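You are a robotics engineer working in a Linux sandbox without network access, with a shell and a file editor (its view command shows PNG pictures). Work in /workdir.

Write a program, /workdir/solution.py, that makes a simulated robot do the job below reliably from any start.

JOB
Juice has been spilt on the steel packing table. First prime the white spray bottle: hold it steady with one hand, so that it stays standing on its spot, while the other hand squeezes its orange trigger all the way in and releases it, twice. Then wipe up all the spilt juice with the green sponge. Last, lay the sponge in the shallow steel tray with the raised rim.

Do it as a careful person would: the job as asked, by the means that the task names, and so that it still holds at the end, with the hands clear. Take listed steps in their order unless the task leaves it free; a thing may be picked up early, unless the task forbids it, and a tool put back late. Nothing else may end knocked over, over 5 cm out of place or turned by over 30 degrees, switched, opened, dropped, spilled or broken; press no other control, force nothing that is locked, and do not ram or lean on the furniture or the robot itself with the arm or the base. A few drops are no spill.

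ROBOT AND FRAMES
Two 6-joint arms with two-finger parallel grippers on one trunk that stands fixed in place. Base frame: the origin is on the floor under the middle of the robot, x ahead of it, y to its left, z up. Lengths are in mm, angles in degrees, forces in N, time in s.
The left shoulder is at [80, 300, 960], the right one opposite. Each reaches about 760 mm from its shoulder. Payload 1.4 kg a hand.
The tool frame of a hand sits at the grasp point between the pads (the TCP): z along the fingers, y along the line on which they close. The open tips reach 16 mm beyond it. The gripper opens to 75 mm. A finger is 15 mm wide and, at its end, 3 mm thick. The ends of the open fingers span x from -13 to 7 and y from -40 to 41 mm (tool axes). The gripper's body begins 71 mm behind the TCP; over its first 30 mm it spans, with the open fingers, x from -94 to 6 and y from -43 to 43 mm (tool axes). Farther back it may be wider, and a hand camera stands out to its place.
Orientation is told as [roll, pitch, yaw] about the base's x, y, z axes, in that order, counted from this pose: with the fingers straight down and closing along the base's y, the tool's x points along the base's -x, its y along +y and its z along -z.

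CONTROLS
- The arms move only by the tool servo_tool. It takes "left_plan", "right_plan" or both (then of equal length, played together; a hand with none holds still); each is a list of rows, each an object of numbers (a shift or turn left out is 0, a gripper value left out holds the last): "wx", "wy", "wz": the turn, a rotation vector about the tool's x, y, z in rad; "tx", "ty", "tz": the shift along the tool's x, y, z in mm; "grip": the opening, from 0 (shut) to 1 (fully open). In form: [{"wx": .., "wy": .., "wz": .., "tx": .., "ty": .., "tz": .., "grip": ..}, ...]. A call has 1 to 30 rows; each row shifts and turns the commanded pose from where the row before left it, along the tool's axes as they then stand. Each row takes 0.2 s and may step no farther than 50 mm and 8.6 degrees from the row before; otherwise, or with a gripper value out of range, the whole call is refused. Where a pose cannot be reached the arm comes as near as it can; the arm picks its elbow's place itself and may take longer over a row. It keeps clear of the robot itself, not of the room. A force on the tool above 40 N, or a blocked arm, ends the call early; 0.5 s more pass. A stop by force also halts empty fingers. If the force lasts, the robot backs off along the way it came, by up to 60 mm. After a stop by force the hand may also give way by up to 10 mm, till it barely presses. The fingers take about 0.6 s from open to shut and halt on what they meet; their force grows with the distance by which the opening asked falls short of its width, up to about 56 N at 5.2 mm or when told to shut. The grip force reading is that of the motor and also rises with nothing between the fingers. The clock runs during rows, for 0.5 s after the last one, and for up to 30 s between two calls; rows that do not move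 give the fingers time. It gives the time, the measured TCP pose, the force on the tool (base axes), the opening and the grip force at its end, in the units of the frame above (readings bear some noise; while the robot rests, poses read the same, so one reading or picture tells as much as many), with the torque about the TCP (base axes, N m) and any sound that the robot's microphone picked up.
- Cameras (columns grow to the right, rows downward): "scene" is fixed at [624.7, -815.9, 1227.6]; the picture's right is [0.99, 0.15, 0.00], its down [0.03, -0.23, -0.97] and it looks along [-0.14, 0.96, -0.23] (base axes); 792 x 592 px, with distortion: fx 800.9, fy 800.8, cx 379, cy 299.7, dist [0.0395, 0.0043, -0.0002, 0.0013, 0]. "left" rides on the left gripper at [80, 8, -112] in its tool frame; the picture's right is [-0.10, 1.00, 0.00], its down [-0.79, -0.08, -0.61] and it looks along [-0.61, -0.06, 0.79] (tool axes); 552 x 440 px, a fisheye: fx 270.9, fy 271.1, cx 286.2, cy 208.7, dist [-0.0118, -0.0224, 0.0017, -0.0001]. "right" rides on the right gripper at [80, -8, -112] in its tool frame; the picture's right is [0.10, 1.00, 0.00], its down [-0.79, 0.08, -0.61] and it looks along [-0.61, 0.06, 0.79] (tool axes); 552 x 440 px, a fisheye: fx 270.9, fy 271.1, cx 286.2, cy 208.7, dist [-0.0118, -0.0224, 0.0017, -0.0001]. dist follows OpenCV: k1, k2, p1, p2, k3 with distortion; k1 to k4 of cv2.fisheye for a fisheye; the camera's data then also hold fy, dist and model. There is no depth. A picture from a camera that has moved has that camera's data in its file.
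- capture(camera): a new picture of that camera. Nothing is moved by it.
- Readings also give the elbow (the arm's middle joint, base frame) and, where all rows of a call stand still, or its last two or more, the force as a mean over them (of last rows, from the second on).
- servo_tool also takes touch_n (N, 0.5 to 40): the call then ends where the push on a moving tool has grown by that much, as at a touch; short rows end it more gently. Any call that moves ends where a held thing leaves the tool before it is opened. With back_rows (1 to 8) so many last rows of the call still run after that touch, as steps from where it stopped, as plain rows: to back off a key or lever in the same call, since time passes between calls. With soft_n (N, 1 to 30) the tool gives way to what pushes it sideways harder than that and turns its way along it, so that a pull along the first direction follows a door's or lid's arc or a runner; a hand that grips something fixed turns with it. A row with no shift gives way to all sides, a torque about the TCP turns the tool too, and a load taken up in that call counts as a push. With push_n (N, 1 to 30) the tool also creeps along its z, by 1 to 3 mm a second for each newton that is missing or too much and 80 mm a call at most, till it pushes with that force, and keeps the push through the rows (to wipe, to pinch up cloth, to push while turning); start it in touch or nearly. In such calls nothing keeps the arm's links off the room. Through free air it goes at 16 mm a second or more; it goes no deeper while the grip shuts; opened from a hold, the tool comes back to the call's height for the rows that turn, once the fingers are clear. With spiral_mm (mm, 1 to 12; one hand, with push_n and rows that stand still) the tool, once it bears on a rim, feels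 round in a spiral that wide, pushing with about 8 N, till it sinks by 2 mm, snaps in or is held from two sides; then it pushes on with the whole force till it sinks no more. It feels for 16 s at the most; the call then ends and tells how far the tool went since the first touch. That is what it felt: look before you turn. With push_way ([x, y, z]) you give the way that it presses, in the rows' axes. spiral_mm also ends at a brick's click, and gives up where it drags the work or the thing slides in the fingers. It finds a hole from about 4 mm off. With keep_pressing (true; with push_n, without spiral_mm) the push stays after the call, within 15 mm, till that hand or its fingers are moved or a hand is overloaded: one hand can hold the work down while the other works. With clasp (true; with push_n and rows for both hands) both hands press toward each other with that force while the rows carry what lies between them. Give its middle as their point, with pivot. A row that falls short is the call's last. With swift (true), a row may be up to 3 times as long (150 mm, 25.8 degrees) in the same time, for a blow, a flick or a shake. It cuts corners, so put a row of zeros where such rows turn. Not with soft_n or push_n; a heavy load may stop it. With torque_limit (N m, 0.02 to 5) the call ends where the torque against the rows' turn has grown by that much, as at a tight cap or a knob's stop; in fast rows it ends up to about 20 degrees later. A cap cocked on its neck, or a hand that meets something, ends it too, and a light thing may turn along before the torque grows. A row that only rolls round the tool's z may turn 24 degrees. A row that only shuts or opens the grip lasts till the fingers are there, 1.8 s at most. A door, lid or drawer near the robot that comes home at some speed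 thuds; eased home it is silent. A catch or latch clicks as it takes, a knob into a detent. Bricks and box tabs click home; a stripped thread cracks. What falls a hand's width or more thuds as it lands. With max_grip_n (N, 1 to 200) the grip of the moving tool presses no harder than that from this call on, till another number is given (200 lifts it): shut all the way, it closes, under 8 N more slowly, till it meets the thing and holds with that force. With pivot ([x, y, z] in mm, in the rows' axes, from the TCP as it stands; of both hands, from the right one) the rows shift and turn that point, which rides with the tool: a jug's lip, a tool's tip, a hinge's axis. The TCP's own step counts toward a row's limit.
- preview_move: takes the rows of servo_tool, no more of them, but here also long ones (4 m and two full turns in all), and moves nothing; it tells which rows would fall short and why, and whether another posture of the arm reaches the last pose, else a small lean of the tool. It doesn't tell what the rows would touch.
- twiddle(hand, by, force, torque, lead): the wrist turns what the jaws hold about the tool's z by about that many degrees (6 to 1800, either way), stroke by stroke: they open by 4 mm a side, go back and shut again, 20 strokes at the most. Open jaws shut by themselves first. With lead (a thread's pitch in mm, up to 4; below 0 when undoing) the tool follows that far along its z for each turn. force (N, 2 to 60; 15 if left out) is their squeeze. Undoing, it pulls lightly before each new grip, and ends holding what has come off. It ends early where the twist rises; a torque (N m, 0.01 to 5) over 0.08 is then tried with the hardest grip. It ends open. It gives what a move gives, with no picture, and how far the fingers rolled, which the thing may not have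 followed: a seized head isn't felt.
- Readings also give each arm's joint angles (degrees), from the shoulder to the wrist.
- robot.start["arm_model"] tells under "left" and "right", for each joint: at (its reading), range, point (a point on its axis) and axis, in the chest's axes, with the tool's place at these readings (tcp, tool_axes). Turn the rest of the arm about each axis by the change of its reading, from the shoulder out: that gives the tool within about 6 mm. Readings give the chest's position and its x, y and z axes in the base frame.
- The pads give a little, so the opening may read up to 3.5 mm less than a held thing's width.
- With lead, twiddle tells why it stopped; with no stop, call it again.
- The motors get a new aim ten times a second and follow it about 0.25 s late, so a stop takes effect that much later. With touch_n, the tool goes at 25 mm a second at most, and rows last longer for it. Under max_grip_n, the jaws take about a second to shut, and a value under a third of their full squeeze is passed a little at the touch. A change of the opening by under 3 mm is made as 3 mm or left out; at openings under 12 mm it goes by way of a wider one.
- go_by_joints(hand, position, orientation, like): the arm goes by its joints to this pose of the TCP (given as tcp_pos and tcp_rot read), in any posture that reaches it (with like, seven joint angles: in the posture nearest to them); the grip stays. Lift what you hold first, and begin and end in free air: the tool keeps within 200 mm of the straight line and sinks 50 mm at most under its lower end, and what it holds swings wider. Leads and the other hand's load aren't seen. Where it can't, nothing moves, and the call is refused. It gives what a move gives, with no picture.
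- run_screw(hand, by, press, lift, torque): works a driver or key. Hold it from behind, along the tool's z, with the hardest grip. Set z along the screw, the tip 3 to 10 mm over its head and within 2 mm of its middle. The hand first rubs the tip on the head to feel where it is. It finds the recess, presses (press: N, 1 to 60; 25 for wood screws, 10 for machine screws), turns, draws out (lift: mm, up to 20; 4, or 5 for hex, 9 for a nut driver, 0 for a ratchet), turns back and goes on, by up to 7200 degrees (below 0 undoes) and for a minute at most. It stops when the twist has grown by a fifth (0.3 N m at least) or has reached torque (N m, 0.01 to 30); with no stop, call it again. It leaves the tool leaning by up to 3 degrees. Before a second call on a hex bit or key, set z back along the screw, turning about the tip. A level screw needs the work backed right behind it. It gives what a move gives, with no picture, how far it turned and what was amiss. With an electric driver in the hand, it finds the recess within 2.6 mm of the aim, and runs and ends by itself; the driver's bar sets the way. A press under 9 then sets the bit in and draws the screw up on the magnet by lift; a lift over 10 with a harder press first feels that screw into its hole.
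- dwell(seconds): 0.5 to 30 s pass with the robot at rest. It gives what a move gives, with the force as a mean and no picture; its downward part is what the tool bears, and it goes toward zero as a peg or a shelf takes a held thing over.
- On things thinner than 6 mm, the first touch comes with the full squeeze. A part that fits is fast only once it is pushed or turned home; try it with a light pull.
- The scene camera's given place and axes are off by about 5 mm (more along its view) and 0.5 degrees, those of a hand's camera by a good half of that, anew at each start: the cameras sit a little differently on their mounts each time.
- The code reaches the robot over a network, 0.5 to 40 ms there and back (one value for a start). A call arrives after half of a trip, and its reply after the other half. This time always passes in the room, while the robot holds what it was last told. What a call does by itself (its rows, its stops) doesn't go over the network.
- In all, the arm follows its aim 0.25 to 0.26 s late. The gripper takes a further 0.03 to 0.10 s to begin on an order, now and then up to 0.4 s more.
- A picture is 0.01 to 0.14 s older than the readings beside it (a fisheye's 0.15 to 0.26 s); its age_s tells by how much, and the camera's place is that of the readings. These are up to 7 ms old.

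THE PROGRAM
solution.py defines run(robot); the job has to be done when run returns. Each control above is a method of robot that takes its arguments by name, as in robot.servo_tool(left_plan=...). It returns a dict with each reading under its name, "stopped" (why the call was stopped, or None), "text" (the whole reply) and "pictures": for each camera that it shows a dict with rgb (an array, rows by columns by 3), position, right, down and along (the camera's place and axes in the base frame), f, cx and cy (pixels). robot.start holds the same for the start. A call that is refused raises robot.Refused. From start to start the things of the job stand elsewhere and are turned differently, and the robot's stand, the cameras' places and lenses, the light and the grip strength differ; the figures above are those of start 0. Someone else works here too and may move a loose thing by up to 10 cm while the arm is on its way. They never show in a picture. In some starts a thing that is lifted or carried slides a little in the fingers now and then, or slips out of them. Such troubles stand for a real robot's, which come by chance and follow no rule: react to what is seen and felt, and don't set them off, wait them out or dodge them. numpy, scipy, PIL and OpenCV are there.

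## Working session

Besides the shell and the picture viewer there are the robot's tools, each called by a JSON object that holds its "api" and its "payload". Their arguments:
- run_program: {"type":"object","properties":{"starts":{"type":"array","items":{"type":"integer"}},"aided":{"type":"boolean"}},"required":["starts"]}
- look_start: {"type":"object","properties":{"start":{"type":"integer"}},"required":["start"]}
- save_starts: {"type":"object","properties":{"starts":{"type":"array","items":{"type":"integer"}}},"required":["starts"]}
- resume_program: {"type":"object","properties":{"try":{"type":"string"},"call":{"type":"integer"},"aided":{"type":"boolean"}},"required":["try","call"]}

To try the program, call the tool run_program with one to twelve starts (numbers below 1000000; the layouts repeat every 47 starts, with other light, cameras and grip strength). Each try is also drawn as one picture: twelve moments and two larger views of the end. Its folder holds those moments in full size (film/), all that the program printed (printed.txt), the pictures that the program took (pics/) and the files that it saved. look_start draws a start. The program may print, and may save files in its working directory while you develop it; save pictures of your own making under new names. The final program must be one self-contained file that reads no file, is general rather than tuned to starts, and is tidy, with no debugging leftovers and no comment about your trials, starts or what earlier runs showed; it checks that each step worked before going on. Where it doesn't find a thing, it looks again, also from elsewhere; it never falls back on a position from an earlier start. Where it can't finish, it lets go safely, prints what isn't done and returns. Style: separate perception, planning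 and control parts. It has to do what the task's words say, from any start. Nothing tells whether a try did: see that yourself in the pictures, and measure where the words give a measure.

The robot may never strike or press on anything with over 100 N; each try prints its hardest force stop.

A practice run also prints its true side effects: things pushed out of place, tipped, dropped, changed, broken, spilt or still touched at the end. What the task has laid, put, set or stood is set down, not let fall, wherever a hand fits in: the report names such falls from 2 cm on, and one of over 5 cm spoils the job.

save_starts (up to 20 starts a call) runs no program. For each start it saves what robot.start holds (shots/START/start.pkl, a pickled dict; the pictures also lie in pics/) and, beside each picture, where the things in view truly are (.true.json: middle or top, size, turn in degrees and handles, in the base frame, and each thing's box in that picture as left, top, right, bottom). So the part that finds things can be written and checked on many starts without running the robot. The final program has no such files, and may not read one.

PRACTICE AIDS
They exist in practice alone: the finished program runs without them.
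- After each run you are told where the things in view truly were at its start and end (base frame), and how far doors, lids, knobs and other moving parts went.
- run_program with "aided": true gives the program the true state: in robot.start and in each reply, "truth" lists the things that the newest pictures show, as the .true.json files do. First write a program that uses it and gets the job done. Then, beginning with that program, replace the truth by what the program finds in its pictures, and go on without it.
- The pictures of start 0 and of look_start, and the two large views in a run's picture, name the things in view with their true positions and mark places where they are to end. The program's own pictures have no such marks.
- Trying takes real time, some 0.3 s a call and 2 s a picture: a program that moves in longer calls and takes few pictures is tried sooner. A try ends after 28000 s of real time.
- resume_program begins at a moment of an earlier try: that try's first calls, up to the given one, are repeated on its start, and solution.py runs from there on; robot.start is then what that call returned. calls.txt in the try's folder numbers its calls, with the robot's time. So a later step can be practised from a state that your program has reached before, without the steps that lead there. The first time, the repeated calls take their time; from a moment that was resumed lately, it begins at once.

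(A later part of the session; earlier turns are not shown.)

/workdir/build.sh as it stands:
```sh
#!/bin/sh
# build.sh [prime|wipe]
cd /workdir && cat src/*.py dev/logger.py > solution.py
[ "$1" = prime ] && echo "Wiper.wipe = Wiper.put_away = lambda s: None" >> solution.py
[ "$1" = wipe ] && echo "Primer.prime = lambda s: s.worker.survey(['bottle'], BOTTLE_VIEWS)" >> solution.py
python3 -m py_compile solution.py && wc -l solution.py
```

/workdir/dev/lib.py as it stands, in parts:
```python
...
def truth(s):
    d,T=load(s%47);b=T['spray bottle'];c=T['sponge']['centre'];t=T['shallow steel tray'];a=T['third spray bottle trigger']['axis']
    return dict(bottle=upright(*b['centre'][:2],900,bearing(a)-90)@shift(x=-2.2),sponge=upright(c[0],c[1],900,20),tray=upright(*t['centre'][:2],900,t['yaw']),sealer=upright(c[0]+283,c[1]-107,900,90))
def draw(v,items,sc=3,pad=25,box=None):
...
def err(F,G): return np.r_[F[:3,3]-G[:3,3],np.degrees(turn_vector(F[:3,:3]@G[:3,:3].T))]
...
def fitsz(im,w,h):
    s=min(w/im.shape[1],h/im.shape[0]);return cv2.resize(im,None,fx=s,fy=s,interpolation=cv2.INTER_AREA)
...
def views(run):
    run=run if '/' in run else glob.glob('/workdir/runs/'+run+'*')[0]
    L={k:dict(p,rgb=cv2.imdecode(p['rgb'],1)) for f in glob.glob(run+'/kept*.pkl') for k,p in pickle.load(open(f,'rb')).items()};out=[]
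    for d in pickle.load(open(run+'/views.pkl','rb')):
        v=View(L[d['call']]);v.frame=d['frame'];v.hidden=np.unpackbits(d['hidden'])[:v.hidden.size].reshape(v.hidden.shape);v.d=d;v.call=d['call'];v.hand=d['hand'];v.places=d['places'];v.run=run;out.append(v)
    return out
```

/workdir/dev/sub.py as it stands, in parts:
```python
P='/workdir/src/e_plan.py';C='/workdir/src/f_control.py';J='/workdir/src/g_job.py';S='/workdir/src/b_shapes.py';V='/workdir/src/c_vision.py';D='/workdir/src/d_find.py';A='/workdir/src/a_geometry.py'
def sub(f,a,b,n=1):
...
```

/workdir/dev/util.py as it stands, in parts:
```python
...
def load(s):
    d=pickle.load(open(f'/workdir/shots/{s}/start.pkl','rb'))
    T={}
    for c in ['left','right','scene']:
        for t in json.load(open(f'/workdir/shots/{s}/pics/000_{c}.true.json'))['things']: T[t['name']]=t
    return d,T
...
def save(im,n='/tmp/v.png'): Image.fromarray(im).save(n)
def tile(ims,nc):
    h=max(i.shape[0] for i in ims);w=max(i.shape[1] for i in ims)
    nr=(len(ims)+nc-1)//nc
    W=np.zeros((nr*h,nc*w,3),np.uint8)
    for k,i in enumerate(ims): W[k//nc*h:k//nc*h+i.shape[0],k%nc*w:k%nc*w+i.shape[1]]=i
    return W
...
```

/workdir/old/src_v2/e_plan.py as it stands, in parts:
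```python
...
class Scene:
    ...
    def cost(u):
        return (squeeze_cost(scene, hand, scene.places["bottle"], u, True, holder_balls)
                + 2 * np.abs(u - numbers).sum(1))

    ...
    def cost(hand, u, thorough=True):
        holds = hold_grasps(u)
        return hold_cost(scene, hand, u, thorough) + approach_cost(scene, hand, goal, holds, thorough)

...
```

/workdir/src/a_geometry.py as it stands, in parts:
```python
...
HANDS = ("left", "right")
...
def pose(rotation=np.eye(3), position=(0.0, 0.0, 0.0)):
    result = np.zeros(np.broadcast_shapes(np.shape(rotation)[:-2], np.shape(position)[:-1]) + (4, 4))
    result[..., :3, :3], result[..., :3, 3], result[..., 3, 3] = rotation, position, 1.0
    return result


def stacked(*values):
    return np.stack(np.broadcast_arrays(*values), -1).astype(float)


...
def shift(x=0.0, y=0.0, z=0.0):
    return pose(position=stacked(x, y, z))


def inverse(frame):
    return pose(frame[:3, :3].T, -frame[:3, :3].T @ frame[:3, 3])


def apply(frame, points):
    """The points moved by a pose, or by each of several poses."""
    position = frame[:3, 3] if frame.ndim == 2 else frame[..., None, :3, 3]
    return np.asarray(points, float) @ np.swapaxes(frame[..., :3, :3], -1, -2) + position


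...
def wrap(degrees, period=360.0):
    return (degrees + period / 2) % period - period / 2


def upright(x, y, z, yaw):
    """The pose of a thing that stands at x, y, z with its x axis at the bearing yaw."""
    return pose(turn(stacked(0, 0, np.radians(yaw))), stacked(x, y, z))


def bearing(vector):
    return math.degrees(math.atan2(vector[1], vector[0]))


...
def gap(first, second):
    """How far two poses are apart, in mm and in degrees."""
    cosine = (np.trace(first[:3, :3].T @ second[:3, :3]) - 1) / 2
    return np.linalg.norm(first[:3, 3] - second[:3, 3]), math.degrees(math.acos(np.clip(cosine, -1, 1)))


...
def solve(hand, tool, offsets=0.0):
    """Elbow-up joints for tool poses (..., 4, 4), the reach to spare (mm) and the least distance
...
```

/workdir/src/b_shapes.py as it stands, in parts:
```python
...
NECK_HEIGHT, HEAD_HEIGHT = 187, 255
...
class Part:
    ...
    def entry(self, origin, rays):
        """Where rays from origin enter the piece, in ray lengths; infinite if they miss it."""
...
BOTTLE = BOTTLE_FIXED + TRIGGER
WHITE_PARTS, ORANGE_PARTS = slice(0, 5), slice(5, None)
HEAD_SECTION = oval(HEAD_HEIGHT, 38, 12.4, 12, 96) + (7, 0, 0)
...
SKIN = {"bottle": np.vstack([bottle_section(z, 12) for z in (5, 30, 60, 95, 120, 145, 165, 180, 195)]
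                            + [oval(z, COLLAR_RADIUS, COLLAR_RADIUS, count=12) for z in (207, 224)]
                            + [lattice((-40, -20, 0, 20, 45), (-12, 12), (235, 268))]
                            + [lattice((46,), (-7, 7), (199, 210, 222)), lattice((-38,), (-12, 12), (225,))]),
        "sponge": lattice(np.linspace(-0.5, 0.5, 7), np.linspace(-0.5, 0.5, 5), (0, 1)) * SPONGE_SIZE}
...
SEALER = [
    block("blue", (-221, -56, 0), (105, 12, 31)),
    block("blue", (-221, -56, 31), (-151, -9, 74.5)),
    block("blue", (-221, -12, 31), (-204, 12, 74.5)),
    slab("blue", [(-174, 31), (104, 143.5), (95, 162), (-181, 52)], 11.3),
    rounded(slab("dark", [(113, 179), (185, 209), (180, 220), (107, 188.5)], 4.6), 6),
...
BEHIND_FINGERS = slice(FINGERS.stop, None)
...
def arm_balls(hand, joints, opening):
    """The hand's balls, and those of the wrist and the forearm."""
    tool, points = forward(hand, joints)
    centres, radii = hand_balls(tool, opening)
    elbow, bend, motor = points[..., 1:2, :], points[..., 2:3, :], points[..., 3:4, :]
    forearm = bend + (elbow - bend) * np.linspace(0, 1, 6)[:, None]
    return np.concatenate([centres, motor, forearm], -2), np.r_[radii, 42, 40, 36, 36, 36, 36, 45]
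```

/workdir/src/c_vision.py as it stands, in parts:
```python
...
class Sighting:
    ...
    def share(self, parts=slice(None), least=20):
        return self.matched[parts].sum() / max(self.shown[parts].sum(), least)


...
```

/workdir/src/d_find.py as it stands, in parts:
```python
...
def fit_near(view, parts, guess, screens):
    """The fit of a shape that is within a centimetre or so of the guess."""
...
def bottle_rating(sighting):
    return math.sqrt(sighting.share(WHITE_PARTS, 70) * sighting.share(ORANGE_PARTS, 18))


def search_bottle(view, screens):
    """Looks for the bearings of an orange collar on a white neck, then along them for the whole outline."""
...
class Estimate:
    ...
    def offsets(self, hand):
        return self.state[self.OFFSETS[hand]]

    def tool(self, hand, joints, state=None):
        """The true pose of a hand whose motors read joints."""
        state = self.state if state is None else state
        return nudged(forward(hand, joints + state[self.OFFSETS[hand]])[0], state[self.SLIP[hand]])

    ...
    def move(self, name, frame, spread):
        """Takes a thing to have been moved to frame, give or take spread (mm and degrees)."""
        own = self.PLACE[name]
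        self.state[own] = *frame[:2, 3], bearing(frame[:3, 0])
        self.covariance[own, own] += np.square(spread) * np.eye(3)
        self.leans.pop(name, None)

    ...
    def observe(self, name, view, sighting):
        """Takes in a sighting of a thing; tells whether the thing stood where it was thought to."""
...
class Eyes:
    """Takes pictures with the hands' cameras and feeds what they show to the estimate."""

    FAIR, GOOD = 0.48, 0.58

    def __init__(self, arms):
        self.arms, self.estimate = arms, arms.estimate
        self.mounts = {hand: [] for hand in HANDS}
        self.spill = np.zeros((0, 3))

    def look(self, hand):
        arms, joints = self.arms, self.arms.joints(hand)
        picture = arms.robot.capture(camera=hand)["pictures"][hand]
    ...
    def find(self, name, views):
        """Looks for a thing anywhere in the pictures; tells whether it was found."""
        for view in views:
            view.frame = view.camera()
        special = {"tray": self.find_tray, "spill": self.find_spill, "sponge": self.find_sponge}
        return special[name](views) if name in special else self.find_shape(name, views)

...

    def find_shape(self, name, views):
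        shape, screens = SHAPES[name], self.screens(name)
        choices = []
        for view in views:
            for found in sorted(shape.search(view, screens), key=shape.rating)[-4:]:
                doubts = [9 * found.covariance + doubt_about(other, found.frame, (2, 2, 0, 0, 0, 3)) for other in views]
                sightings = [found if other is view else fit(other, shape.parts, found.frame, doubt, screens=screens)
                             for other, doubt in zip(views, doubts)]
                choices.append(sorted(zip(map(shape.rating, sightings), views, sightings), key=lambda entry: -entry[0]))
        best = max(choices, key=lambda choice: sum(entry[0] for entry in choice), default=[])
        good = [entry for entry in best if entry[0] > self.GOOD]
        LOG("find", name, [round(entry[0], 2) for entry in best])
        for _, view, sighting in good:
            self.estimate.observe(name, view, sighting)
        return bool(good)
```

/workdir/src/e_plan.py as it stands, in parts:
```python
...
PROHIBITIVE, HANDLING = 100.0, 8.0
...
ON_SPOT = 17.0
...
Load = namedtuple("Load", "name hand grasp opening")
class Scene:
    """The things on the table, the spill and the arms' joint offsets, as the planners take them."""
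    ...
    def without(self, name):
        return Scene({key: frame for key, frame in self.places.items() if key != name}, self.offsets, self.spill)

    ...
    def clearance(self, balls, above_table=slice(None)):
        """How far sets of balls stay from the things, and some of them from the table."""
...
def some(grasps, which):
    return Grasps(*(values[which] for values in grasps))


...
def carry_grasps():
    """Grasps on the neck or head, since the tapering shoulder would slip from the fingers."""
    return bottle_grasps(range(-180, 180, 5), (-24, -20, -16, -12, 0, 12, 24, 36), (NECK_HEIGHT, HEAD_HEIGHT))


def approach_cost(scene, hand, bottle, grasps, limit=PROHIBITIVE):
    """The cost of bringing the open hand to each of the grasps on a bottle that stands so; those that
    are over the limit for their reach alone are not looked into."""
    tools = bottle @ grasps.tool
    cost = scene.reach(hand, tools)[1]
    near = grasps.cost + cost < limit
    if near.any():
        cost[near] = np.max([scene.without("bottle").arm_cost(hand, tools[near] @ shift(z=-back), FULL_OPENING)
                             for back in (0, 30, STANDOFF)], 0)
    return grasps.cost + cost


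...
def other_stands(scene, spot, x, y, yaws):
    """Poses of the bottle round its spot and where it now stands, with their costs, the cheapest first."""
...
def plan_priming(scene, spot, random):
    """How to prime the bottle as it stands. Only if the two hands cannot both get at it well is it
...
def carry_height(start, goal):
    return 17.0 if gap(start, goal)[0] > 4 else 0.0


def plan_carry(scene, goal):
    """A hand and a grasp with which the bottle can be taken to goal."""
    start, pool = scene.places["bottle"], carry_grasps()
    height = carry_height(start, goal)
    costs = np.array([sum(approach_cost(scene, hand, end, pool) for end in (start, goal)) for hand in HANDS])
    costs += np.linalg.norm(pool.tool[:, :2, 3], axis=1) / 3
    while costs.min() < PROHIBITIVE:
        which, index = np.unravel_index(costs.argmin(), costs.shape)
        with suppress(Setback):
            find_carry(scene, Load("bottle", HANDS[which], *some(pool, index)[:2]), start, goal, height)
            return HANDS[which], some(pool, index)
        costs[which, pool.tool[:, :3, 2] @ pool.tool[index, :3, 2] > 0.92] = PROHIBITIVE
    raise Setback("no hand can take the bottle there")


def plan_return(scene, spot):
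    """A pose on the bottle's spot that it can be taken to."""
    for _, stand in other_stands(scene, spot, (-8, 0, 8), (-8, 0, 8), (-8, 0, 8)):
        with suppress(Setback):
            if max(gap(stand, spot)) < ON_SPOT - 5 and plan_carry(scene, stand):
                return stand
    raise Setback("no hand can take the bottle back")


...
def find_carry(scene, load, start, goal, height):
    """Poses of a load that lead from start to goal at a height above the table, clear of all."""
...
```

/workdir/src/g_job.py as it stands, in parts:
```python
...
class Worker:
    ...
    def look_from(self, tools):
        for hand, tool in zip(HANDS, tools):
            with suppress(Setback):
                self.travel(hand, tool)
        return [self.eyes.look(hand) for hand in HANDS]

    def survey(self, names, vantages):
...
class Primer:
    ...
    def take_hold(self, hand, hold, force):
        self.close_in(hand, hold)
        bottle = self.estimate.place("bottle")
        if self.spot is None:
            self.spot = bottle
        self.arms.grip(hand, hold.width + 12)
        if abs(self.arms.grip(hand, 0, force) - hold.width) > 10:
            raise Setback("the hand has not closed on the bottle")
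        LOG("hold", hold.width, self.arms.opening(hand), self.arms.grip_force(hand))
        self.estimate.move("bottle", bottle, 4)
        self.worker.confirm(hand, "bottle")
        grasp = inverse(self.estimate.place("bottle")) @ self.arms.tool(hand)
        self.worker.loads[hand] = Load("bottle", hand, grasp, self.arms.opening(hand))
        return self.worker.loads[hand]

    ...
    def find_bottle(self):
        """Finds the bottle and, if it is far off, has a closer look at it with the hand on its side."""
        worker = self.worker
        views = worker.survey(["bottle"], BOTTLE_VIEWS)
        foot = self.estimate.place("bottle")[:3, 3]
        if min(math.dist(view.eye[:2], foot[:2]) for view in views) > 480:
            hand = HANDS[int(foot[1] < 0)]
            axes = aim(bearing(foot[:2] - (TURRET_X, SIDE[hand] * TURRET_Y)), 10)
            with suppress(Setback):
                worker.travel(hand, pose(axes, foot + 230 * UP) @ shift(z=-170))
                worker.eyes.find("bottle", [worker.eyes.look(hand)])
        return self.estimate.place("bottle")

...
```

View /tmp/v.png

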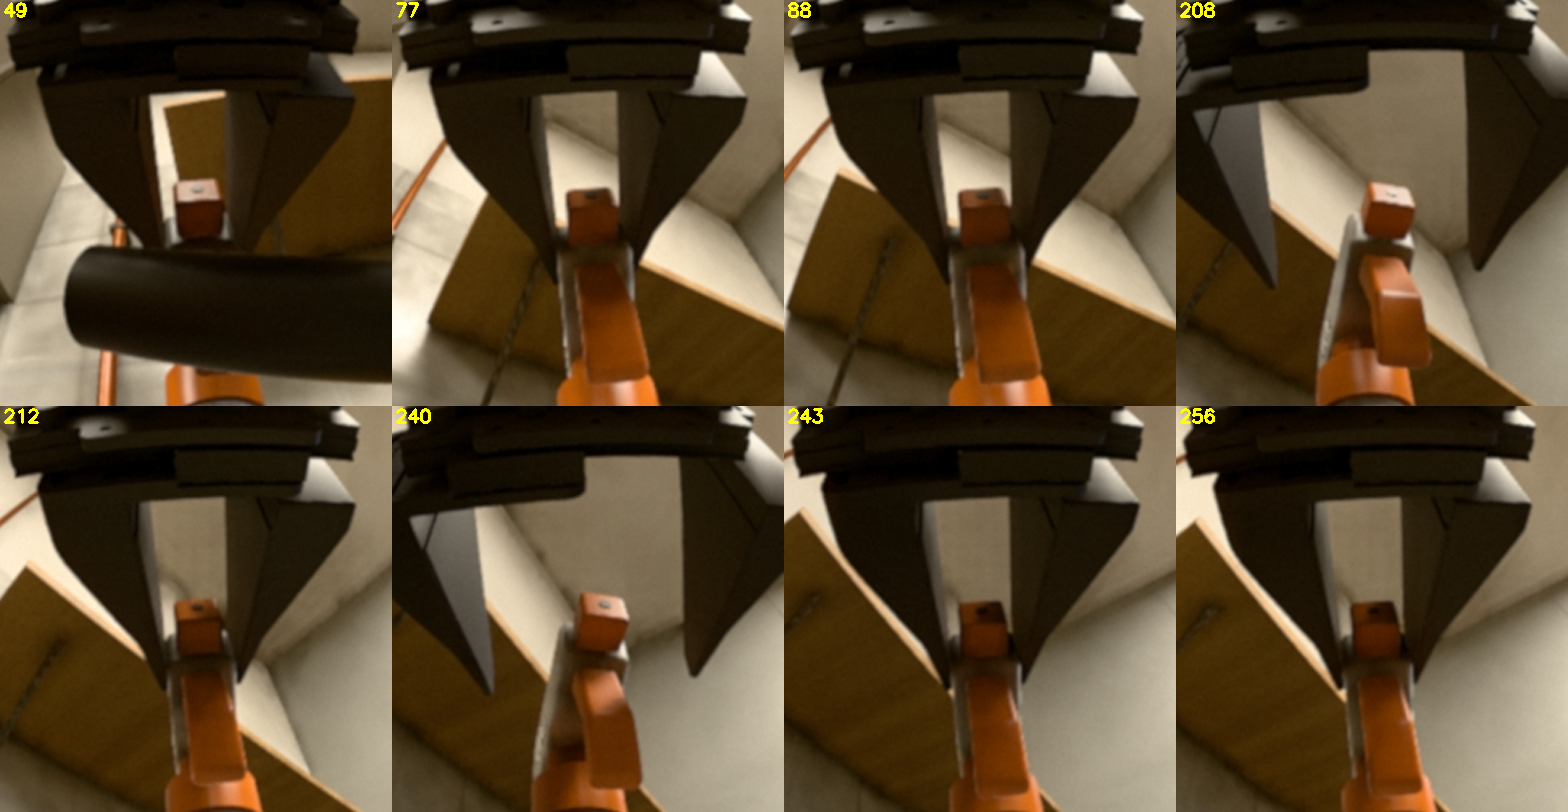

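```bash
cd /workdir/dev && export OMP_NUM_THREADS=1 OPENBLAS_NUM_THREADS=1 && cat > t63.py <<'E'
from lib import *
V={v.call:v for v in views('037_start371')};G=truth(371)
ims=[]
for c in (9,10,12,17):
    v=V[c];P=V[12].places if c<12 else v.places
    scr=[(p,P['sealer']) for p in SEALER]
    s=fit_near(v,BOTTLE,P['bottle'],scr);print(c,'track %.2f rating %.2f'%(s.share(least=50),bottle_rating(s)),'white %.2f orange %.2f'%(s.share(WHITE_PARTS,70),s.share(ORANGE_PARTS,18)),err(s.frame,G['bottle']))
    s=fit_near(v,BOTTLE,G['bottle'],scr);print(c,'from truth %.2f rating %.2f'%(s.share(least=50),bottle_rating(s)),err(s.frame,G['bottle']))
    F=sorted(search_bottle(v,scr),key=bottle_rating)[-2:]
    for f in F: print('   search %.2f %.2f'%(f.share(least=50),bottle_rating(f)),err(f.frame,G['bottle']))
    ims.append(fitsz(np.ascontiguousarray(draw(v,[(BOTTLE,s.frame)])),380,520))
save(tile(ims,4))
E
python3 t63.py
```

```text
9 track 0.80 rating 0.43 white 0.82 orange 0.22 [ 6.8  1.9 -0.4 -0.1  0.1  2.6]
9 from truth 0.79 rating 0.47 [ 2.2  2.5 -0.  -0.1  0.1  3.4]
   search 0.69 0.44 [34.7 -1.2  0.9  0.1  0.1  7.1]
   search 0.47 0.45 [195.  -18.5 -12.2   0.1   0.2  29.9]
10 track 0.78 rating 0.80 white 0.76 orange 0.85 [ 7.7  6.4  2.4 -0.   0.1 -0.9]
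10 from truth 0.80 rating 0.81 [ 2.   2.8  2.7  0.   0.  -0.7]
   search 0.62 0.56 [  2.9  -0.9   3.   -0.1  -0.  -10.5]
   search 0.78 0.80 [ 6.2  5.5  2.5 -0.   0.1 -0.9]
12 track 0.73 rating 0.48 white 0.76 orange 0.30 [ 6.2 -1.  -0.6  0.  -0.  -0. ]
12 from truth 0.79 rating 0.47 [-0.4  0.6 -2.6  0.  -0.  -0.8]
   search 0.40 0.36 [ 29.6  -6.8  -2.8  -0.    0.1 151.4]
   search 0.76 0.47 [-3.2  1.2 -3.2  0.  -0.  -1.3]
17 track 0.68 rating 0.11 white 0.72 orange 0.02 [ 7.9 -2.7 -0.5  0.  -0.   0.4]
17 from truth 0.76 rating 0.30 [ 0.6 -1.1 -2.4  0.  -0.  -0.3]
   search 0.74 0.36 [-0.1 -1.  -2.6 -0.  -0.  -0.6]
   search 0.43 0.37 [ 30.   -8.2  -3.1  -0.    0.1 151. ]
```

View /tmp/v.png

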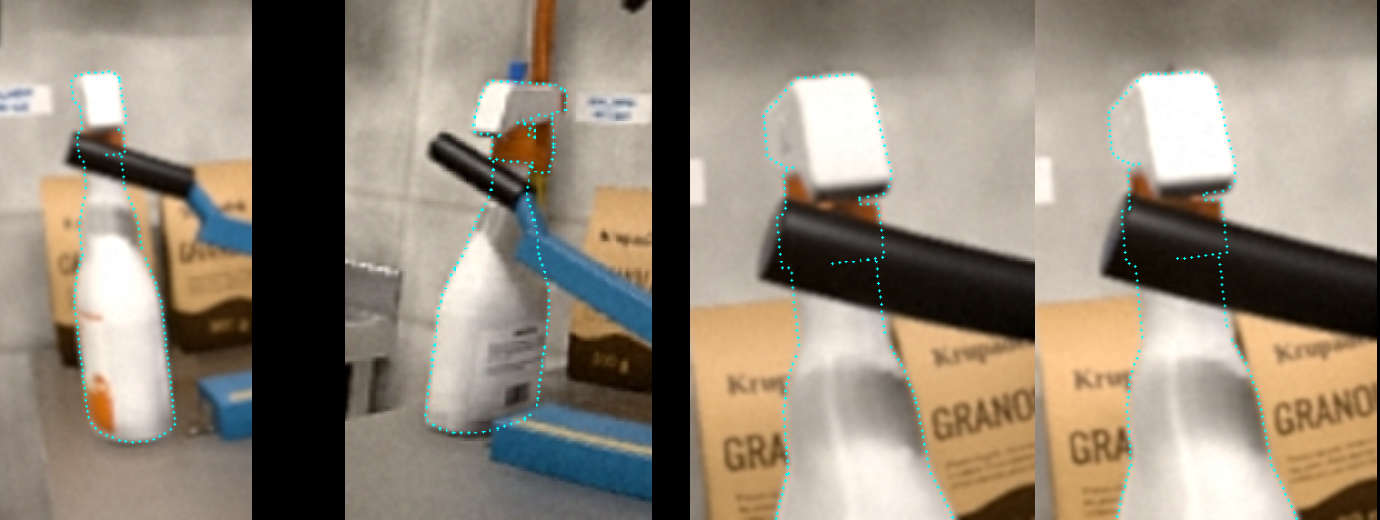

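```bash
cd /workdir && python3 - <<'E'
def sub(p,a,b):
    s=open(p).read();assert s.count(a)==1,(p,a,s.count(a));open(p,'w').write(s.replace(a,b))
D,P,J='src/d_find.py','src/e_plan.py','src/g_job.py'
sub(D,'    FAIR, GOOD = 0.48, 0.58\n','    FAIR, GOOD, CLEAR = 0.48, 0.58, 0.68\n')
sub(D,'''    def find_shape(self, name, views):
        shape,''','''    def find_shape(self, name, views):
        """One picture has to show the thing well; in the others a clear outline will do."""
        shape,''')
sub(D,'''        good = [entry for entry in best if entry[0] > self.GOOD]
        LOG("find", name, [round(entry[0], 2) for entry in best])
        for _, view, sighting in good:
            self.estimate.observe(name, view, sighting)
        return bool(good)
''','''        LOG("find", name, [round(entry[0], 2) for entry in best], [round(entry[2].share(least=120), 2) for entry in best])
        if not best or best[0][0] <= self.GOOD:
            return False
        for rating, view, sighting in best:
            if rating > self.GOOD or sighting.share(least=120) > self.CLEAR:
                self.estimate.observe(name, view, sighting)
        return True
''')
sub(J,'''                worker.eyes.find("bottle", [worker.eyes.look(hand)])
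''','''                views[HANDS.index(hand)] = worker.eyes.look(hand)
                worker.eyes.find("bottle", views)
''')
sub(P,'''def approach_cost(scene''','''def squared(tools):
    """Grasps as they are once the jaws have shut, which turn the flat head square to themselves."""
    on_head = tools[..., 2, 3] > (NECK_HEIGHT + HEAD_HEIGHT) / 2
    skew = on_head * wrap(np.degrees(np.arctan2(tools[..., 1, 2], tools[..., 0, 2])), 180)
    return pose((upright(0, 0, 0, -skew) @ tools)[..., :3, :3], tools[..., :3, 3] * stacked(1, ~on_head, 1))


def approach_cost(scene''')
sub(P,'''    height = carry_height(start, goal)
    costs = np.array([sum(approach_cost(scene, hand, end, pool) for end in (start, goal)) for hand in HANDS])
''','''    height, held = carry_height(start, goal), pool._replace(tool=squared(pool.tool))
    costs = np.array([approach_cost(scene, hand, start, pool) + approach_cost(scene, hand, goal, held)
                      for hand in HANDS])
''')
sub(P,'''        with suppress(Setback):
            find_carry(scene, Load("bottle", HANDS[which], *some(pool, index)[:2]), start, goal, height)
            return HANDS[which], some(pool, index)
''','''        load = Load("bottle", HANDS[which], held.tool[index], held.width[index])
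        with suppress(Setback):
            find_carry(scene, load, start @ pool.tool[index] @ inverse(load.grasp), goal, height)
            return load.hand, some(pool, index)
''')
sub(J,'''        self.estimate.move("bottle", bottle, 4)
''','''        self.estimate.move("bottle", bottle @ hold.tool @ inverse(squared(hold.tool)), 4)
''')
E
sed -n 41,93p src/a_geometry.py
cd dev; export OMP_NUM_THREADS=1 OPENBLAS_NUM_THREADS=1; cat > t64.py <<'E'
from lib import *
import time
def LOG(*a): pass
def desc(T): z=T[:3,2];return 'az%d dip%d x%d z%d'%(round(bearing(z)),round(-np.degrees(np.arcsin(z[2]))),T[0,3],T[2,3])
for s in map(int,sys.argv[2:]):
  for k in range(int(sys.argv[1])):
    R=np.random.default_rng(s*10+k);T=truth(s);n=k>0
    T['bottle']=shift(*R.normal(0,3,2)*n)@T['bottle']@upright(0,0,0,R.normal(0,1.5)*n);T['sealer']=shift(*R.normal(0,2,2)*n)@T['sealer']
    off={h:np.radians(R.normal(0,1,6)*[.5,1.1,.9,2.1,1.5,2.1])*n for h in HANDS};sp=np.array([[T['sponge'][0,3]+100,T['sponge'][1,3]-150,900.]])
    sc=Scene(dict(T),off,sp);b=T['bottle'];t=time.time();o='%d/%d '%(s,k)
    cl=lambda F: sc.without('bottle').clearance((apply(F[None],SKIN['bottle']),0),slice(0))[0]
    try:
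        p=plan_priming(sc,b,R)
        if np.allclose(p.stand,b): print(o,'in place');continue
        h,g=plan_carry(sc,p.stand);o+='%s %s %s'%(err(p.stand,b)[[0,1,5]],h,desc(g.tool))
        s2=Scene(dict(T,bottle=p.stand),off,sp);r=plan_return(s2,b);h,g=plan_carry(s2,r);o+=' | back %s %s %s clear %.0f (spot %.0f) spare %.0f'%(err(r,b)[[0,1,5]],h,desc(g.tool),cl(r),cl(b),solve(h,r@squared(g.tool))[1])
    except Setback as e: o+=' FAIL '+str(e)
    print(o,'%.0fs'%(time.time()-t),flush=True)
E
(python3 t64.py 4 1 15 12 39 > /tmp/a.txt 2>&1 &  python3 t64.py 4 22 42 41 > /tmp/b.txt 2>&1; wait); cat /tmp/a.txt /tmp/b.txt
```

```text
def pose(rotation=np.eye(3), position=(0.0, 0.0, 0.0)):
    result = np.zeros(np.broadcast_shapes(np.shape(rotation)[:-2], np.shape(position)[:-1]) + (4, 4))
    result[..., :3, :3], result[..., :3, 3], result[..., 3, 3] = rotation, position, 1.0
    return result


def stacked(*values):
    return np.stack(np.broadcast_arrays(*values), -1).astype(float)


def lattice(*axes):
    return np.stack(np.meshgrid(*axes), -1).reshape(-1, len(axes)).astype(float)


def shift(x=0.0, y=0.0, z=0.0):
    return pose(position=stacked(x, y, z))


def inverse(frame):
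    return pose(frame[:3, :3].T, -frame[:3, :3].T @ frame[:3, 3])


def apply(frame, points):
    """The points moved by a pose, or by each of several poses."""
    position = frame[:3, 3] if frame.ndim == 2 else frame[..., None, :3, 3]
    return np.asarray(points, float) @ np.swapaxes(frame[..., :3, :3], -1, -2) + position


def turn(vector):
    return Rotation.from_rotvec(vector).as_matrix()


def turn_vector(rotation):
    return Rotation.from_matrix(rotation).as_rotvec()


def unit(vector):
    vector = np.asarray(vector, float)
    return vector / np.maximum(np.linalg.norm(vector, axis=-1, keepdims=True), 1e-9)


def wrap(degrees, period=360.0):
    return (degrees + period / 2) % period - period / 2


def upright(x, y, z, yaw):
    """The pose of a thing that stands at x, y, z with its x axis at the bearing yaw."""
    return pose(turn(stacked(0, 0, np.radians(yaw))), stacked(x, y, z))


def bearing(vector):
1/0 [-140.  -48.   30.] left az-5 dip-16 x-23 z252 | back [0. 0. 0.] left az0 dip-16 x-27 z252 clear 11 (spot 11) spare 7 6s
1/1 [-140.  -60.   30.] left az-5 dip-12 x-28 z253 | back [0. 0. 0.] left az-5 dip-16 x-28 z252 clear 13 (spot 13) spare 6 2s
1/2 [-140.  -60.   30.] left az-5 dip-16 x-23 z252 | back [0. 0. 0.] left az0 dip-16 x-27 z252 clear 10 (spot 10) spare 6 2s
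1/3 [-160.  -24.   30.] left az-10 dip-16 x-28 z252 | back [ 0.  0. -8.] left az-5 dip-16 x-28 z252 clear 16 (spot 14) spare 6 3s
15/0 [-160.  -60.  -45.] left az175 dip-16 x33 z252 | back [ 8.  0. -8.] left az-180 dip-16 x39 z252 clear 11 (spot 3) spare 7 14s
15/1  FAIL no way was found for both hands to get at the bottle 8s
15/2 [-140.  -80.  -45.] left az-180 dip-20 x32 z252 | back [8. 0. 0.] left az-180 dip-20 x39 z252 clear 7 (spot 0) spare 4 11s
15/3 [-160.  -60.  -60.] left az175 dip-20 x39 z252 | back [ 8.  0. -8.] left az-180 dip-20 x39 z252 clear 14 (spot 6) spare 5 11s
12/0 [-100.  -24.  -45.] left az0 dip0 x-2 z255 | back [ 0.  8. -8.] left az5 dip0 x-2 z255 clear 13 (spot 4) spare 45 5s
12/1 [-100.  -16.  -45.] left az0 dip0 x-2 z255 | back [ 0.  8. -8.] left az5 dip0 x-2 z255 clear 9 (spot 0) spare 46 4s
12/2 [-120.    0.  -15.] left az0 dip0 x-2 z255 | back [ 8.  8. -8.] left az0 dip0 x-2 z255 clear 13 (spot 4) spare 42 7s
12/3 [-100.  -16.  -45.] left az0 dip0 x-2 z255 | back [ 0.  8. -8.] left az0 dip0 x-2 z255 clear 10 (spot 1) spare 50 5s
39/0 [-120.  -80.   45.] left az0 dip-12 x-1 z253 | back [ 8.  8. -8.] left az0 dip-16 x-9 z252 clear 14 (spot 4) spare 12 2s
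39/1 [-140.  -60.   45.] left az0 dip-12 x-1 z253 | back [ 8.  8. -8.] left az0 dip-16 x-9 z252 clear 14 (spot 5) spare 13 2s
39/2 [-120.  -80.   45.] left az0 dip-12 x-1 z253 | back [ 8.  8. -8.] left az0 dip-16 x-9 z252 clear 11 (spot 1) spare 12 2s
39/3 [-120.  -80.   45.] left az0 dip-12 x-1 z253 | back [8. 8. 0.] left az0 dip-12 x-1 z253 clear 11 (spot 2) spare 7 2s
22/0 [-140.  -48.   15.] left az-15 dip-16 x-24 z252 | back [ 0.  0. -8.] left az-5 dip-20 x-27 z252 clear 12 (spot 9) spare 5 5s
22/1 [-140.  -48.   15.] left az-10 dip-20 x-28 z252 | back [ 0.  0. -8.] left az-5 dip-20 x-27 z252 clear 14 (spot 10) spare 4 2s
22/2 [-140.  -48.   15.] left az-15 dip-16 x-24 z252 | back [ 0.  0. -8.] left az-20 dip-20 x-29 z252 clear 15 (spot 12) spare 4 2s
22/3 [-140.  -48.   15.] left az-10 dip-16 x-28 z252 | back [ 0.  0. -8.] left az-5 dip-20 x-27 z252 clear 12 (spot 8) spare 7 2s
42/0 [-140.  -24.   45.] left az-5 dip-12 x-28 z253 | back [ 8.  0. -8.] left az-10 dip-16 x-28 z252 clear 19 (spot 10) spare 4 3s
42/1 [-140.  -32.   45.] left az0 dip-16 x-27 z252 | back [ 0.  0. -8.] left az-5 dip-16 x-23 z252 clear 13 (spot 11) spare 4 3s
42/2  FAIL no way was found for both hands to get at the bottle 7s
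42/3 [-140.  -24.   45.] left az0 dip-16 x-27 z252 | back [ 0.  0. -8.] left az-5 dip-16 x-23 z252 clear 13 (spot 12) spare 4 3s
41/0 [-100.  -60.    0.] left az-180 dip-12 x1 z185 | back [-8.  8.  8.] left az-180 dip-12 x1 z185 clear 16 (spot 4) spare 109 4s
41/1 [-100.  -60.    0.] left az-180 dip-12 x1 z185 | back [-8.  8.  0.] left az-180 dip-12 x1 z185 clear 14 (spot 5) spare 104 4s
41/2 [-80. -80.   0.] left az-180 dip-12 x1 z185 | back [-8.  8.  0.] left az-180 dip-12 x1 z185 clear 13 (spot 4) spare 102 4s
41/3 [-100.  -60.    0.] left az-180 dip-12 x1 z185 | back [-8. -8. -8.] left az-180 dip-12 x1 z185 clear 11 (spot 2) spare 81 4s
```

```bash
cd /workdir/dev; export OMP_NUM_THREADS=1 OPENBLAS_NUM_THREADS=1; cat > t65.py <<'E'
from lib import *
def LOG(*a): pass
def desc(T): z=T[:3,2];return 'az%d dip%d x%d z%d'%(round(bearing(z)),round(-np.degrees(np.arcsin(z[2]))),T[0,3],T[2,3])
def mk(s,k):
    R=np.random.default_rng(s*10+k);T=truth(s);n=k>0
    T['bottle']=shift(*R.normal(0,3,2)*n)@T['bottle']@upright(0,0,0,R.normal(0,1.5)*n);T['sealer']=shift(*R.normal(0,2,2)*n)@T['sealer']
    off={h:np.radians(R.normal(0,1,6)*[.5,1.1,.9,2.1,1.5,2.1])*n for h in HANDS}
    return Scene(dict(T),off,np.zeros((0,3)))
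for s,k in ((15,1),(42,2)):
    sc=mk(s,k);b=sc.places['bottle'];print(s,k,err(b,truth(s)['bottle'])[[0,1,5]],np.degrees(sc.offsets['left']))
    pool=carry_grasps();c=approach_cost(sc,'left',b,pool,1e9)
    for i in np.argsort(c)[:6]:
        q,sp,room=solve('left',b@pool.tool[i]@shift(z=[0,-30,-85]),sc.offsets['left'])
        print('  ',desc(pool.tool[i]),'%.0f own %.1f'%(c[i],pool.cost[i]),'spare',sp,'room',room,'clear',sc.without('bottle').clearance(arm_balls('left',q,75),BEHIND_FINGERS))
print(HEAD_HEIGHT,HEAD_SECTION[:,0].min(),HEAD_SECTION[:,0].max())
for s in (1,15,22,42):
    print(s,[round(float(approach_cost(sc,'left',sc.places['bottle'],carry_grasps()).min())) for sc in (mk(s,k) for k in range(30))])
E
python3 t65.py; grep -n "HEAD" ../src/b_shapes.py; grep -n -A3 'slab("white"' ../src/b_shapes.py
```

```text
15 1 [-6.  -3.4 -1.7] [ 0.5  0.1 -0.2  1.  -2.5  0.3]
   az175 dip-16 x40 z252 3 own 2.5 spare [17.4 45.9 97.9] room [41.8 51.2 39.5] clear [24.6 25.  35. ]
   az-180 dip-20 x39 z252 3 own 2.2 spare [14.5 42.  91.5] room [39.2 44.4 31.6] clear [22.1 22.6 35. ]
   az-180 dip-16 x39 z252 3 own 2.0 spare [11.6 39.  88.5] room [36.3 52.  39.8] clear [23.4 24.2 35. ]
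   az175 dip-20 x39 z252 3 own 2.8 spare [ 20.5  49.1 101. ] room [44.3 43.8 31.4] clear [23.1 23.3 35. ]
   az-180 dip-24 x38 z251 3 own 2.5 spare [15.6 42.7 91.5] room [40.2 37.5 24. ] clear [20.6 20.8 35. ]
   az175 dip-12 x40 z253 3 own 2.3 spare [12.5 40.7 91.8] room [37.2 57.7 48.1] clear [25.9 26.7 35. ]
42 2 [6.  1.6 1. ] [ 0.5 -0.9 -0.3  0.4  0.8  1.2]
   az-5 dip-16 x-28 z252 115 own 2.5 spare [ 4.9 34.7 89.3] room [27.8 54.3 42.5] clear [ 7.8 23.5 30.3]
   az0 dip-16 x-27 z252 116 own 2.0 spare [ 2.1 31.4 85. ] room [22.3 52.2 42.8] clear [ 8.8 20.4 28.1]
   az-10 dip-16 x-28 z252 116 own 4.1 spare [ 6.1 36.  90.9] room [29.6 55.1 42.4] clear [ 7.8 25.6 32.3]
   az-5 dip-12 x-28 z253 117 own 2.5 spare [ 0.1 29.5 83.4] room [14.  51.  50.8] clear [12.1 26.2 33.9]
   az0 dip-20 x-27 z252 117 own 2.1 spare [ 5.  34.3 87.9] room [28.  48.8 34.9] clear [ 4.4 17.7 24.8]
   az-5 dip-20 x-27 z252 117 own 2.6 spare [ 7.9 37.7 92.3] room [32.1 48.3 34.7] clear [ 3.3 21.  26.9]
255 -31.0 45.0
1 [4, 5, 4, 8, 6, 3, 4, 6, 5, 4, 4, 4, 3, 6, 6, 6, 3, 7, 3, 4, 6, 4, 5, 5, 5, 3, 3, 5, 6, 5]
15 [4, 3, 3, 5, 5, 5, 3, 4, 5, 4, 3, 6, 4, 3, 4, 5, 4, 5, 3, 5, 3, 5, 5, 5, 3, 5, 3, 5, 4, 4]
22 [8, 8, 9, 7, 7, 10, 8, 11, 9, 8, 7, 7, 9, 11, 9, 15, 8, 7, 10, 9, 10, 6, 7, 8, 6, 9, 7, 10, 8, 6]
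42 [5, 5, 111, 5, 3, 8, 5, 5, 5, 5, 111, 5, 6, 8, 3, 5, 4, 6, 7, 3, 4, 3, 3, 7, 4, 4, 8, 5, 5, 5]
14:NECK_HEIGHT, HEAD_HEIGHT = 187, 255
84:HEAD_SECTION = oval(HEAD_HEIGHT, 38, 12.4, 12, 96) + (7, 0, 0)
74:    rounded(slab("white", [(-19.3, 238.4), (43, 251.3), (40.6, 266.7), (-22.4, 262.8), (-27.7, 260.2)], 9.4), 3),
75:    rounded(slab("white", [(-19.3, 238.4), (-27.7, 260.2), (-37.5, 232.2), (-36.3, 228.2)], 9.4), 3),
76-    drum("orange", COLLAR_RADIUS, 207, 224.7),
77-    drum("orange", 10.9, 224.7, 236),
78-    rounded(block("orange", (44, -6.6, 251.8), (56.8, 6.6, 265)), 1.5),
```

```bash
cd /workdir && python3 - <<'E'
def sub(p,a,b):
    s=open(p).read();assert s.count(a)==1,(p,a,s.count(a));open(p,'w').write(s.replace(a,b))
P='src/e_plan.py'
sub(P,'''    costs += np.linalg.norm(pool.tool[:, :2, 3], axis=1) / 3
''','''    off_axis = np.linalg.norm(pool.tool[:, :2, 3], axis=1)
    costs += off_axis / 3
''')
sub(P,'''        costs[which, pool.tool[:, :3, 2] @ pool.tool[index, :3, 2] > 0.92] = PROHIBITIVE
''','''        alike = pool.tool[:, :3, 2] @ pool.tool[index, :3, 2] > 0.92
        costs[which, alike & (off_axis < off_axis[index] + 3)] = PROHIBITIVE
''')
E
cd dev; export OMP_NUM_THREADS=1 OPENBLAS_NUM_THREADS=1; (python3 t64.py 12 15 1 > /tmp/a.txt 2>&1 &  python3 t64.py 12 22 42 > /tmp/b.txt 2>&1; python3 t64.py 2 0 3 4 5 6 9 11 13 14 19 21 24 26 30 33 34 35 38 > /tmp/c.txt 2>&1; wait); cat /tmp/a.txt /tmp/b.txt /tmp/c.txt | grep -c back; cat /tmp/a.txt /tmp/b.txt /tmp/c.txt| grep -E "FAIL|Error"; awk '{print $1,$NF}' /tmp/a.txt /tmp/b.txt | tr '\n' ' '; grep "/0" /tmp/c.txt | cut -c1-120
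```

```text
76
15/1 [-140.  -80.  -45.] left az-180 dip-20 x39 z252 FAIL no hand can take the bottle back 9s
42/2  FAIL no way was found for both hands to get at the bottle 7s
42/10  FAIL no way was found for both hands to get at the bottle 7s
15/0 14s 15/1 9s 15/2 9s 15/3 11s 15/4 10s 15/5 10s 15/6 9s 15/7 12s 15/8 9s 15/9 12s 15/10 8s 15/11 9s 1/0 2s 1/1 2s 1/2 2s 1/3 3s 1/4 3s 1/5 2s 1/6 2s 1/7 3s 1/8 2s 1/9 2s 1/10 2s 1/11 2s 22/0 5s 22/1 2s 22/2 2s 22/3 2s 22/4 2s 22/5 3s 22/6 3s 22/7 4s 22/8 2s 22/9 2s 22/10 2s 22/11 3s 42/0 3s 42/1 2s 42/2 7s 42/3 3s 42/4 2s 42/5 3s 42/6 3s 42/7 3s 42/8 3s 42/9 3s 42/10 7s 42/11 3s 0/0 [  0.   0. -60.] left az-85 dip0 x0 z187 | back [0. 0. 0.] left az-85 dip0 x0 z187 clear 17 (spot 17) spare 14 4s
3/0 [ 0.  0. 30.] left az-75 dip0 x0 z187 | back [0. 0. 8.] left az-75 dip0 x0 z187 clear 17 (spot 13) spare 124 1s
4/0  in place
5/0 [ 0.  0. 75.] left az-5 dip-12 x-1 z185 | back [0. 0. 0.] left az-5 dip-12 x-1 z185 clear 45 (spot 45) spare 123 1s
6/0  in place
9/0 [ 0.  0. 30.] right az-175 dip-20 x39 z252 | back [0. 0. 8.] right az-180 dip-20 x7 z184 clear 10 (spot 9) spare 5 1
11/0  in place
13/0 [  0.   0. -45.] left az-75 dip0 x0 z187 | back [0. 0. 0.] left az-75 dip0 x0 z187 clear 68 (spot 68) spare 89 1s
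14/0 [ 0.  0. 30.] left az80 dip0 x0 z187 | back [0. 0. 0.] left az80 dip0 x0 z187 clear 39 (spot 39) spare 181 2s
19/0 [ 0.  0. 60.] left az-40 dip-12 x-1 z185 | back [0. 0. 0.] left az-40 dip-12 x-1 z185 clear 49 (spot 49) spare 100 
21/0 [ 0.  0. 45.] left az-60 dip-12 x0 z185 | back [0. 0. 0.] left az-60 dip-12 x0 z185 clear 58 (spot 58) spare 154 1s
24/0 [-16.  -8. -15.] left az-75 dip-12 x0 z185 | back [0. 0. 0.] left az-75 dip-12 x0 z185 clear 23 (spot 23) spare 112
26/0 [-32. -24. -30.] left az-75 dip0 x0 z187 | back [0. 0. 0.] left az-75 dip0 x0 z187 clear 31 (spot 31) spare 38 1s
30/0 [-24.   0. -45.] left az95 dip0 x0 z187 | back [0. 0. 0.] left az95 dip0 x0 z187 clear 19 (spot 19) spare 34 5s
33/0 [-24. -16. -15.] left az85 dip-12 x0 z185 | back [0. 0. 0.] left az85 dip-12 x0 z185 clear 41 (spot 41) spare 37 2s
34/0 [-16.   0. -45.] left az-80 dip-12 x0 z185 | back [0. 0. 0.] left az-80 dip-12 x0 z185 clear 16 (spot 16) spare 82 
35/0 [  0.   0. -30.] left az-75 dip0 x0 z187 | back [0. 0. 0.] left az-75 dip0 x0 z187 clear 40 (spot 40) spare 86 1s
38/0 [  0.   0. -30.] left az-180 dip0 x5 z187 | back [0. 0. 0.] left az-180 dip0 x5 z187 clear 28 (spot 28) spare 145 1
```

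```bash
cd /workdir && python3 - <<'E'
def sub(p,a,b):
    s=open(p).read();assert s.count(a)==1,(p,a,s.count(a));open(p,'w').write(s.replace(a,b))
P='src/e_plan.py'
sub(P,'''    for _, stand in other_stands(scene, spot, (-8, 0, 8), (-8, 0, 8), (-8, 0, 8)):
        with suppress(Setback):
            if max(gap(stand, spot)) < ON_SPOT - 5 and''','''    steps = range(-12, 13, 4)
    for _, stand in other_stands(scene, spot, steps, steps, steps):
        with suppress(Setback):
            if max(gap(stand, spot)) < ON_SPOT - 4 and''')
E
cd dev; export OMP_NUM_THREADS=1 OPENBLAS_NUM_THREADS=1; (python3 t64.py 6 15 1 > /tmp/a.txt 2>&1 &  python3 t64.py 4 22 42 12 39 41 > /tmp/b.txt 2>&1; wait); cat /tmp/a.txt /tmp/b.txt | sed -E 's/ \[[^|]*\| / /' | cut -c1-100 | grep -E "/[01] |FAIL"; cd .. && ./build.sh prime
```

```text
15/0 back [12.  0. -4.] left az-160 dip-24 x40 z251 clear 15 (spot 3) spare 5 13s
15/1 back [12.  0.  0.] left az-180 dip-24 x38 z251 clear 6 (spot 0) spare 4 8s
1/0 back [4. 0. 0.] left az-10 dip-20 x-28 z252 clear 15 (spot 11) spare 7 2s
1/1 back [0. 0. 4.] left az-20 dip-20 x-29 z252 clear 14 (spot 13) spare 4 2s
22/0 back [ 0.  0. -8.] left az-5 dip-20 x-27 z252 clear 12 (spot 9) spare 5 6s
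22/1 back [ 0.  0. -8.] left az-5 dip-20 x-27 z252 clear 14 (spot 10) spare 4 2s
42/0 back [4. 0. 0.] left az-5 dip-16 x-28 z252 clear 14 (spot 10) spare 5 3s
42/1 back [4. 0. 0.] left az-20 dip-16 x-29 z252 clear 14 (spot 11) spare 4 2s
42/2  FAIL no way was found for both hands to get at the bottle 7s
12/0 back [  0.   8. -12.] left az5 dip0 x-2 z255 clear 15 (spot 4) spare 39 4s
12/1 back [  4.   8. -12.] left az5 dip0 x-2 z255 clear 12 (spot 0) spare 37 4s
39/0 back [4. 8. 0.] left az0 dip-12 x-1 z253 clear 11 (spot 4) spare 10 2s
39/1 back [ 4.  8. -4.] left az0 dip-12 x-1 z253 clear 12 (spot 5) spare 8 2s
41/0 back [-8.  4. 12.] left az-180 dip-12 x1 z185 clear 15 (spot 4) spare 113 4s
41/1 back [-8.  4.  8.] left az-180 dip-12 x1 z185 clear 15 (spot 5) spare 113 4s
2111 solution.py
```

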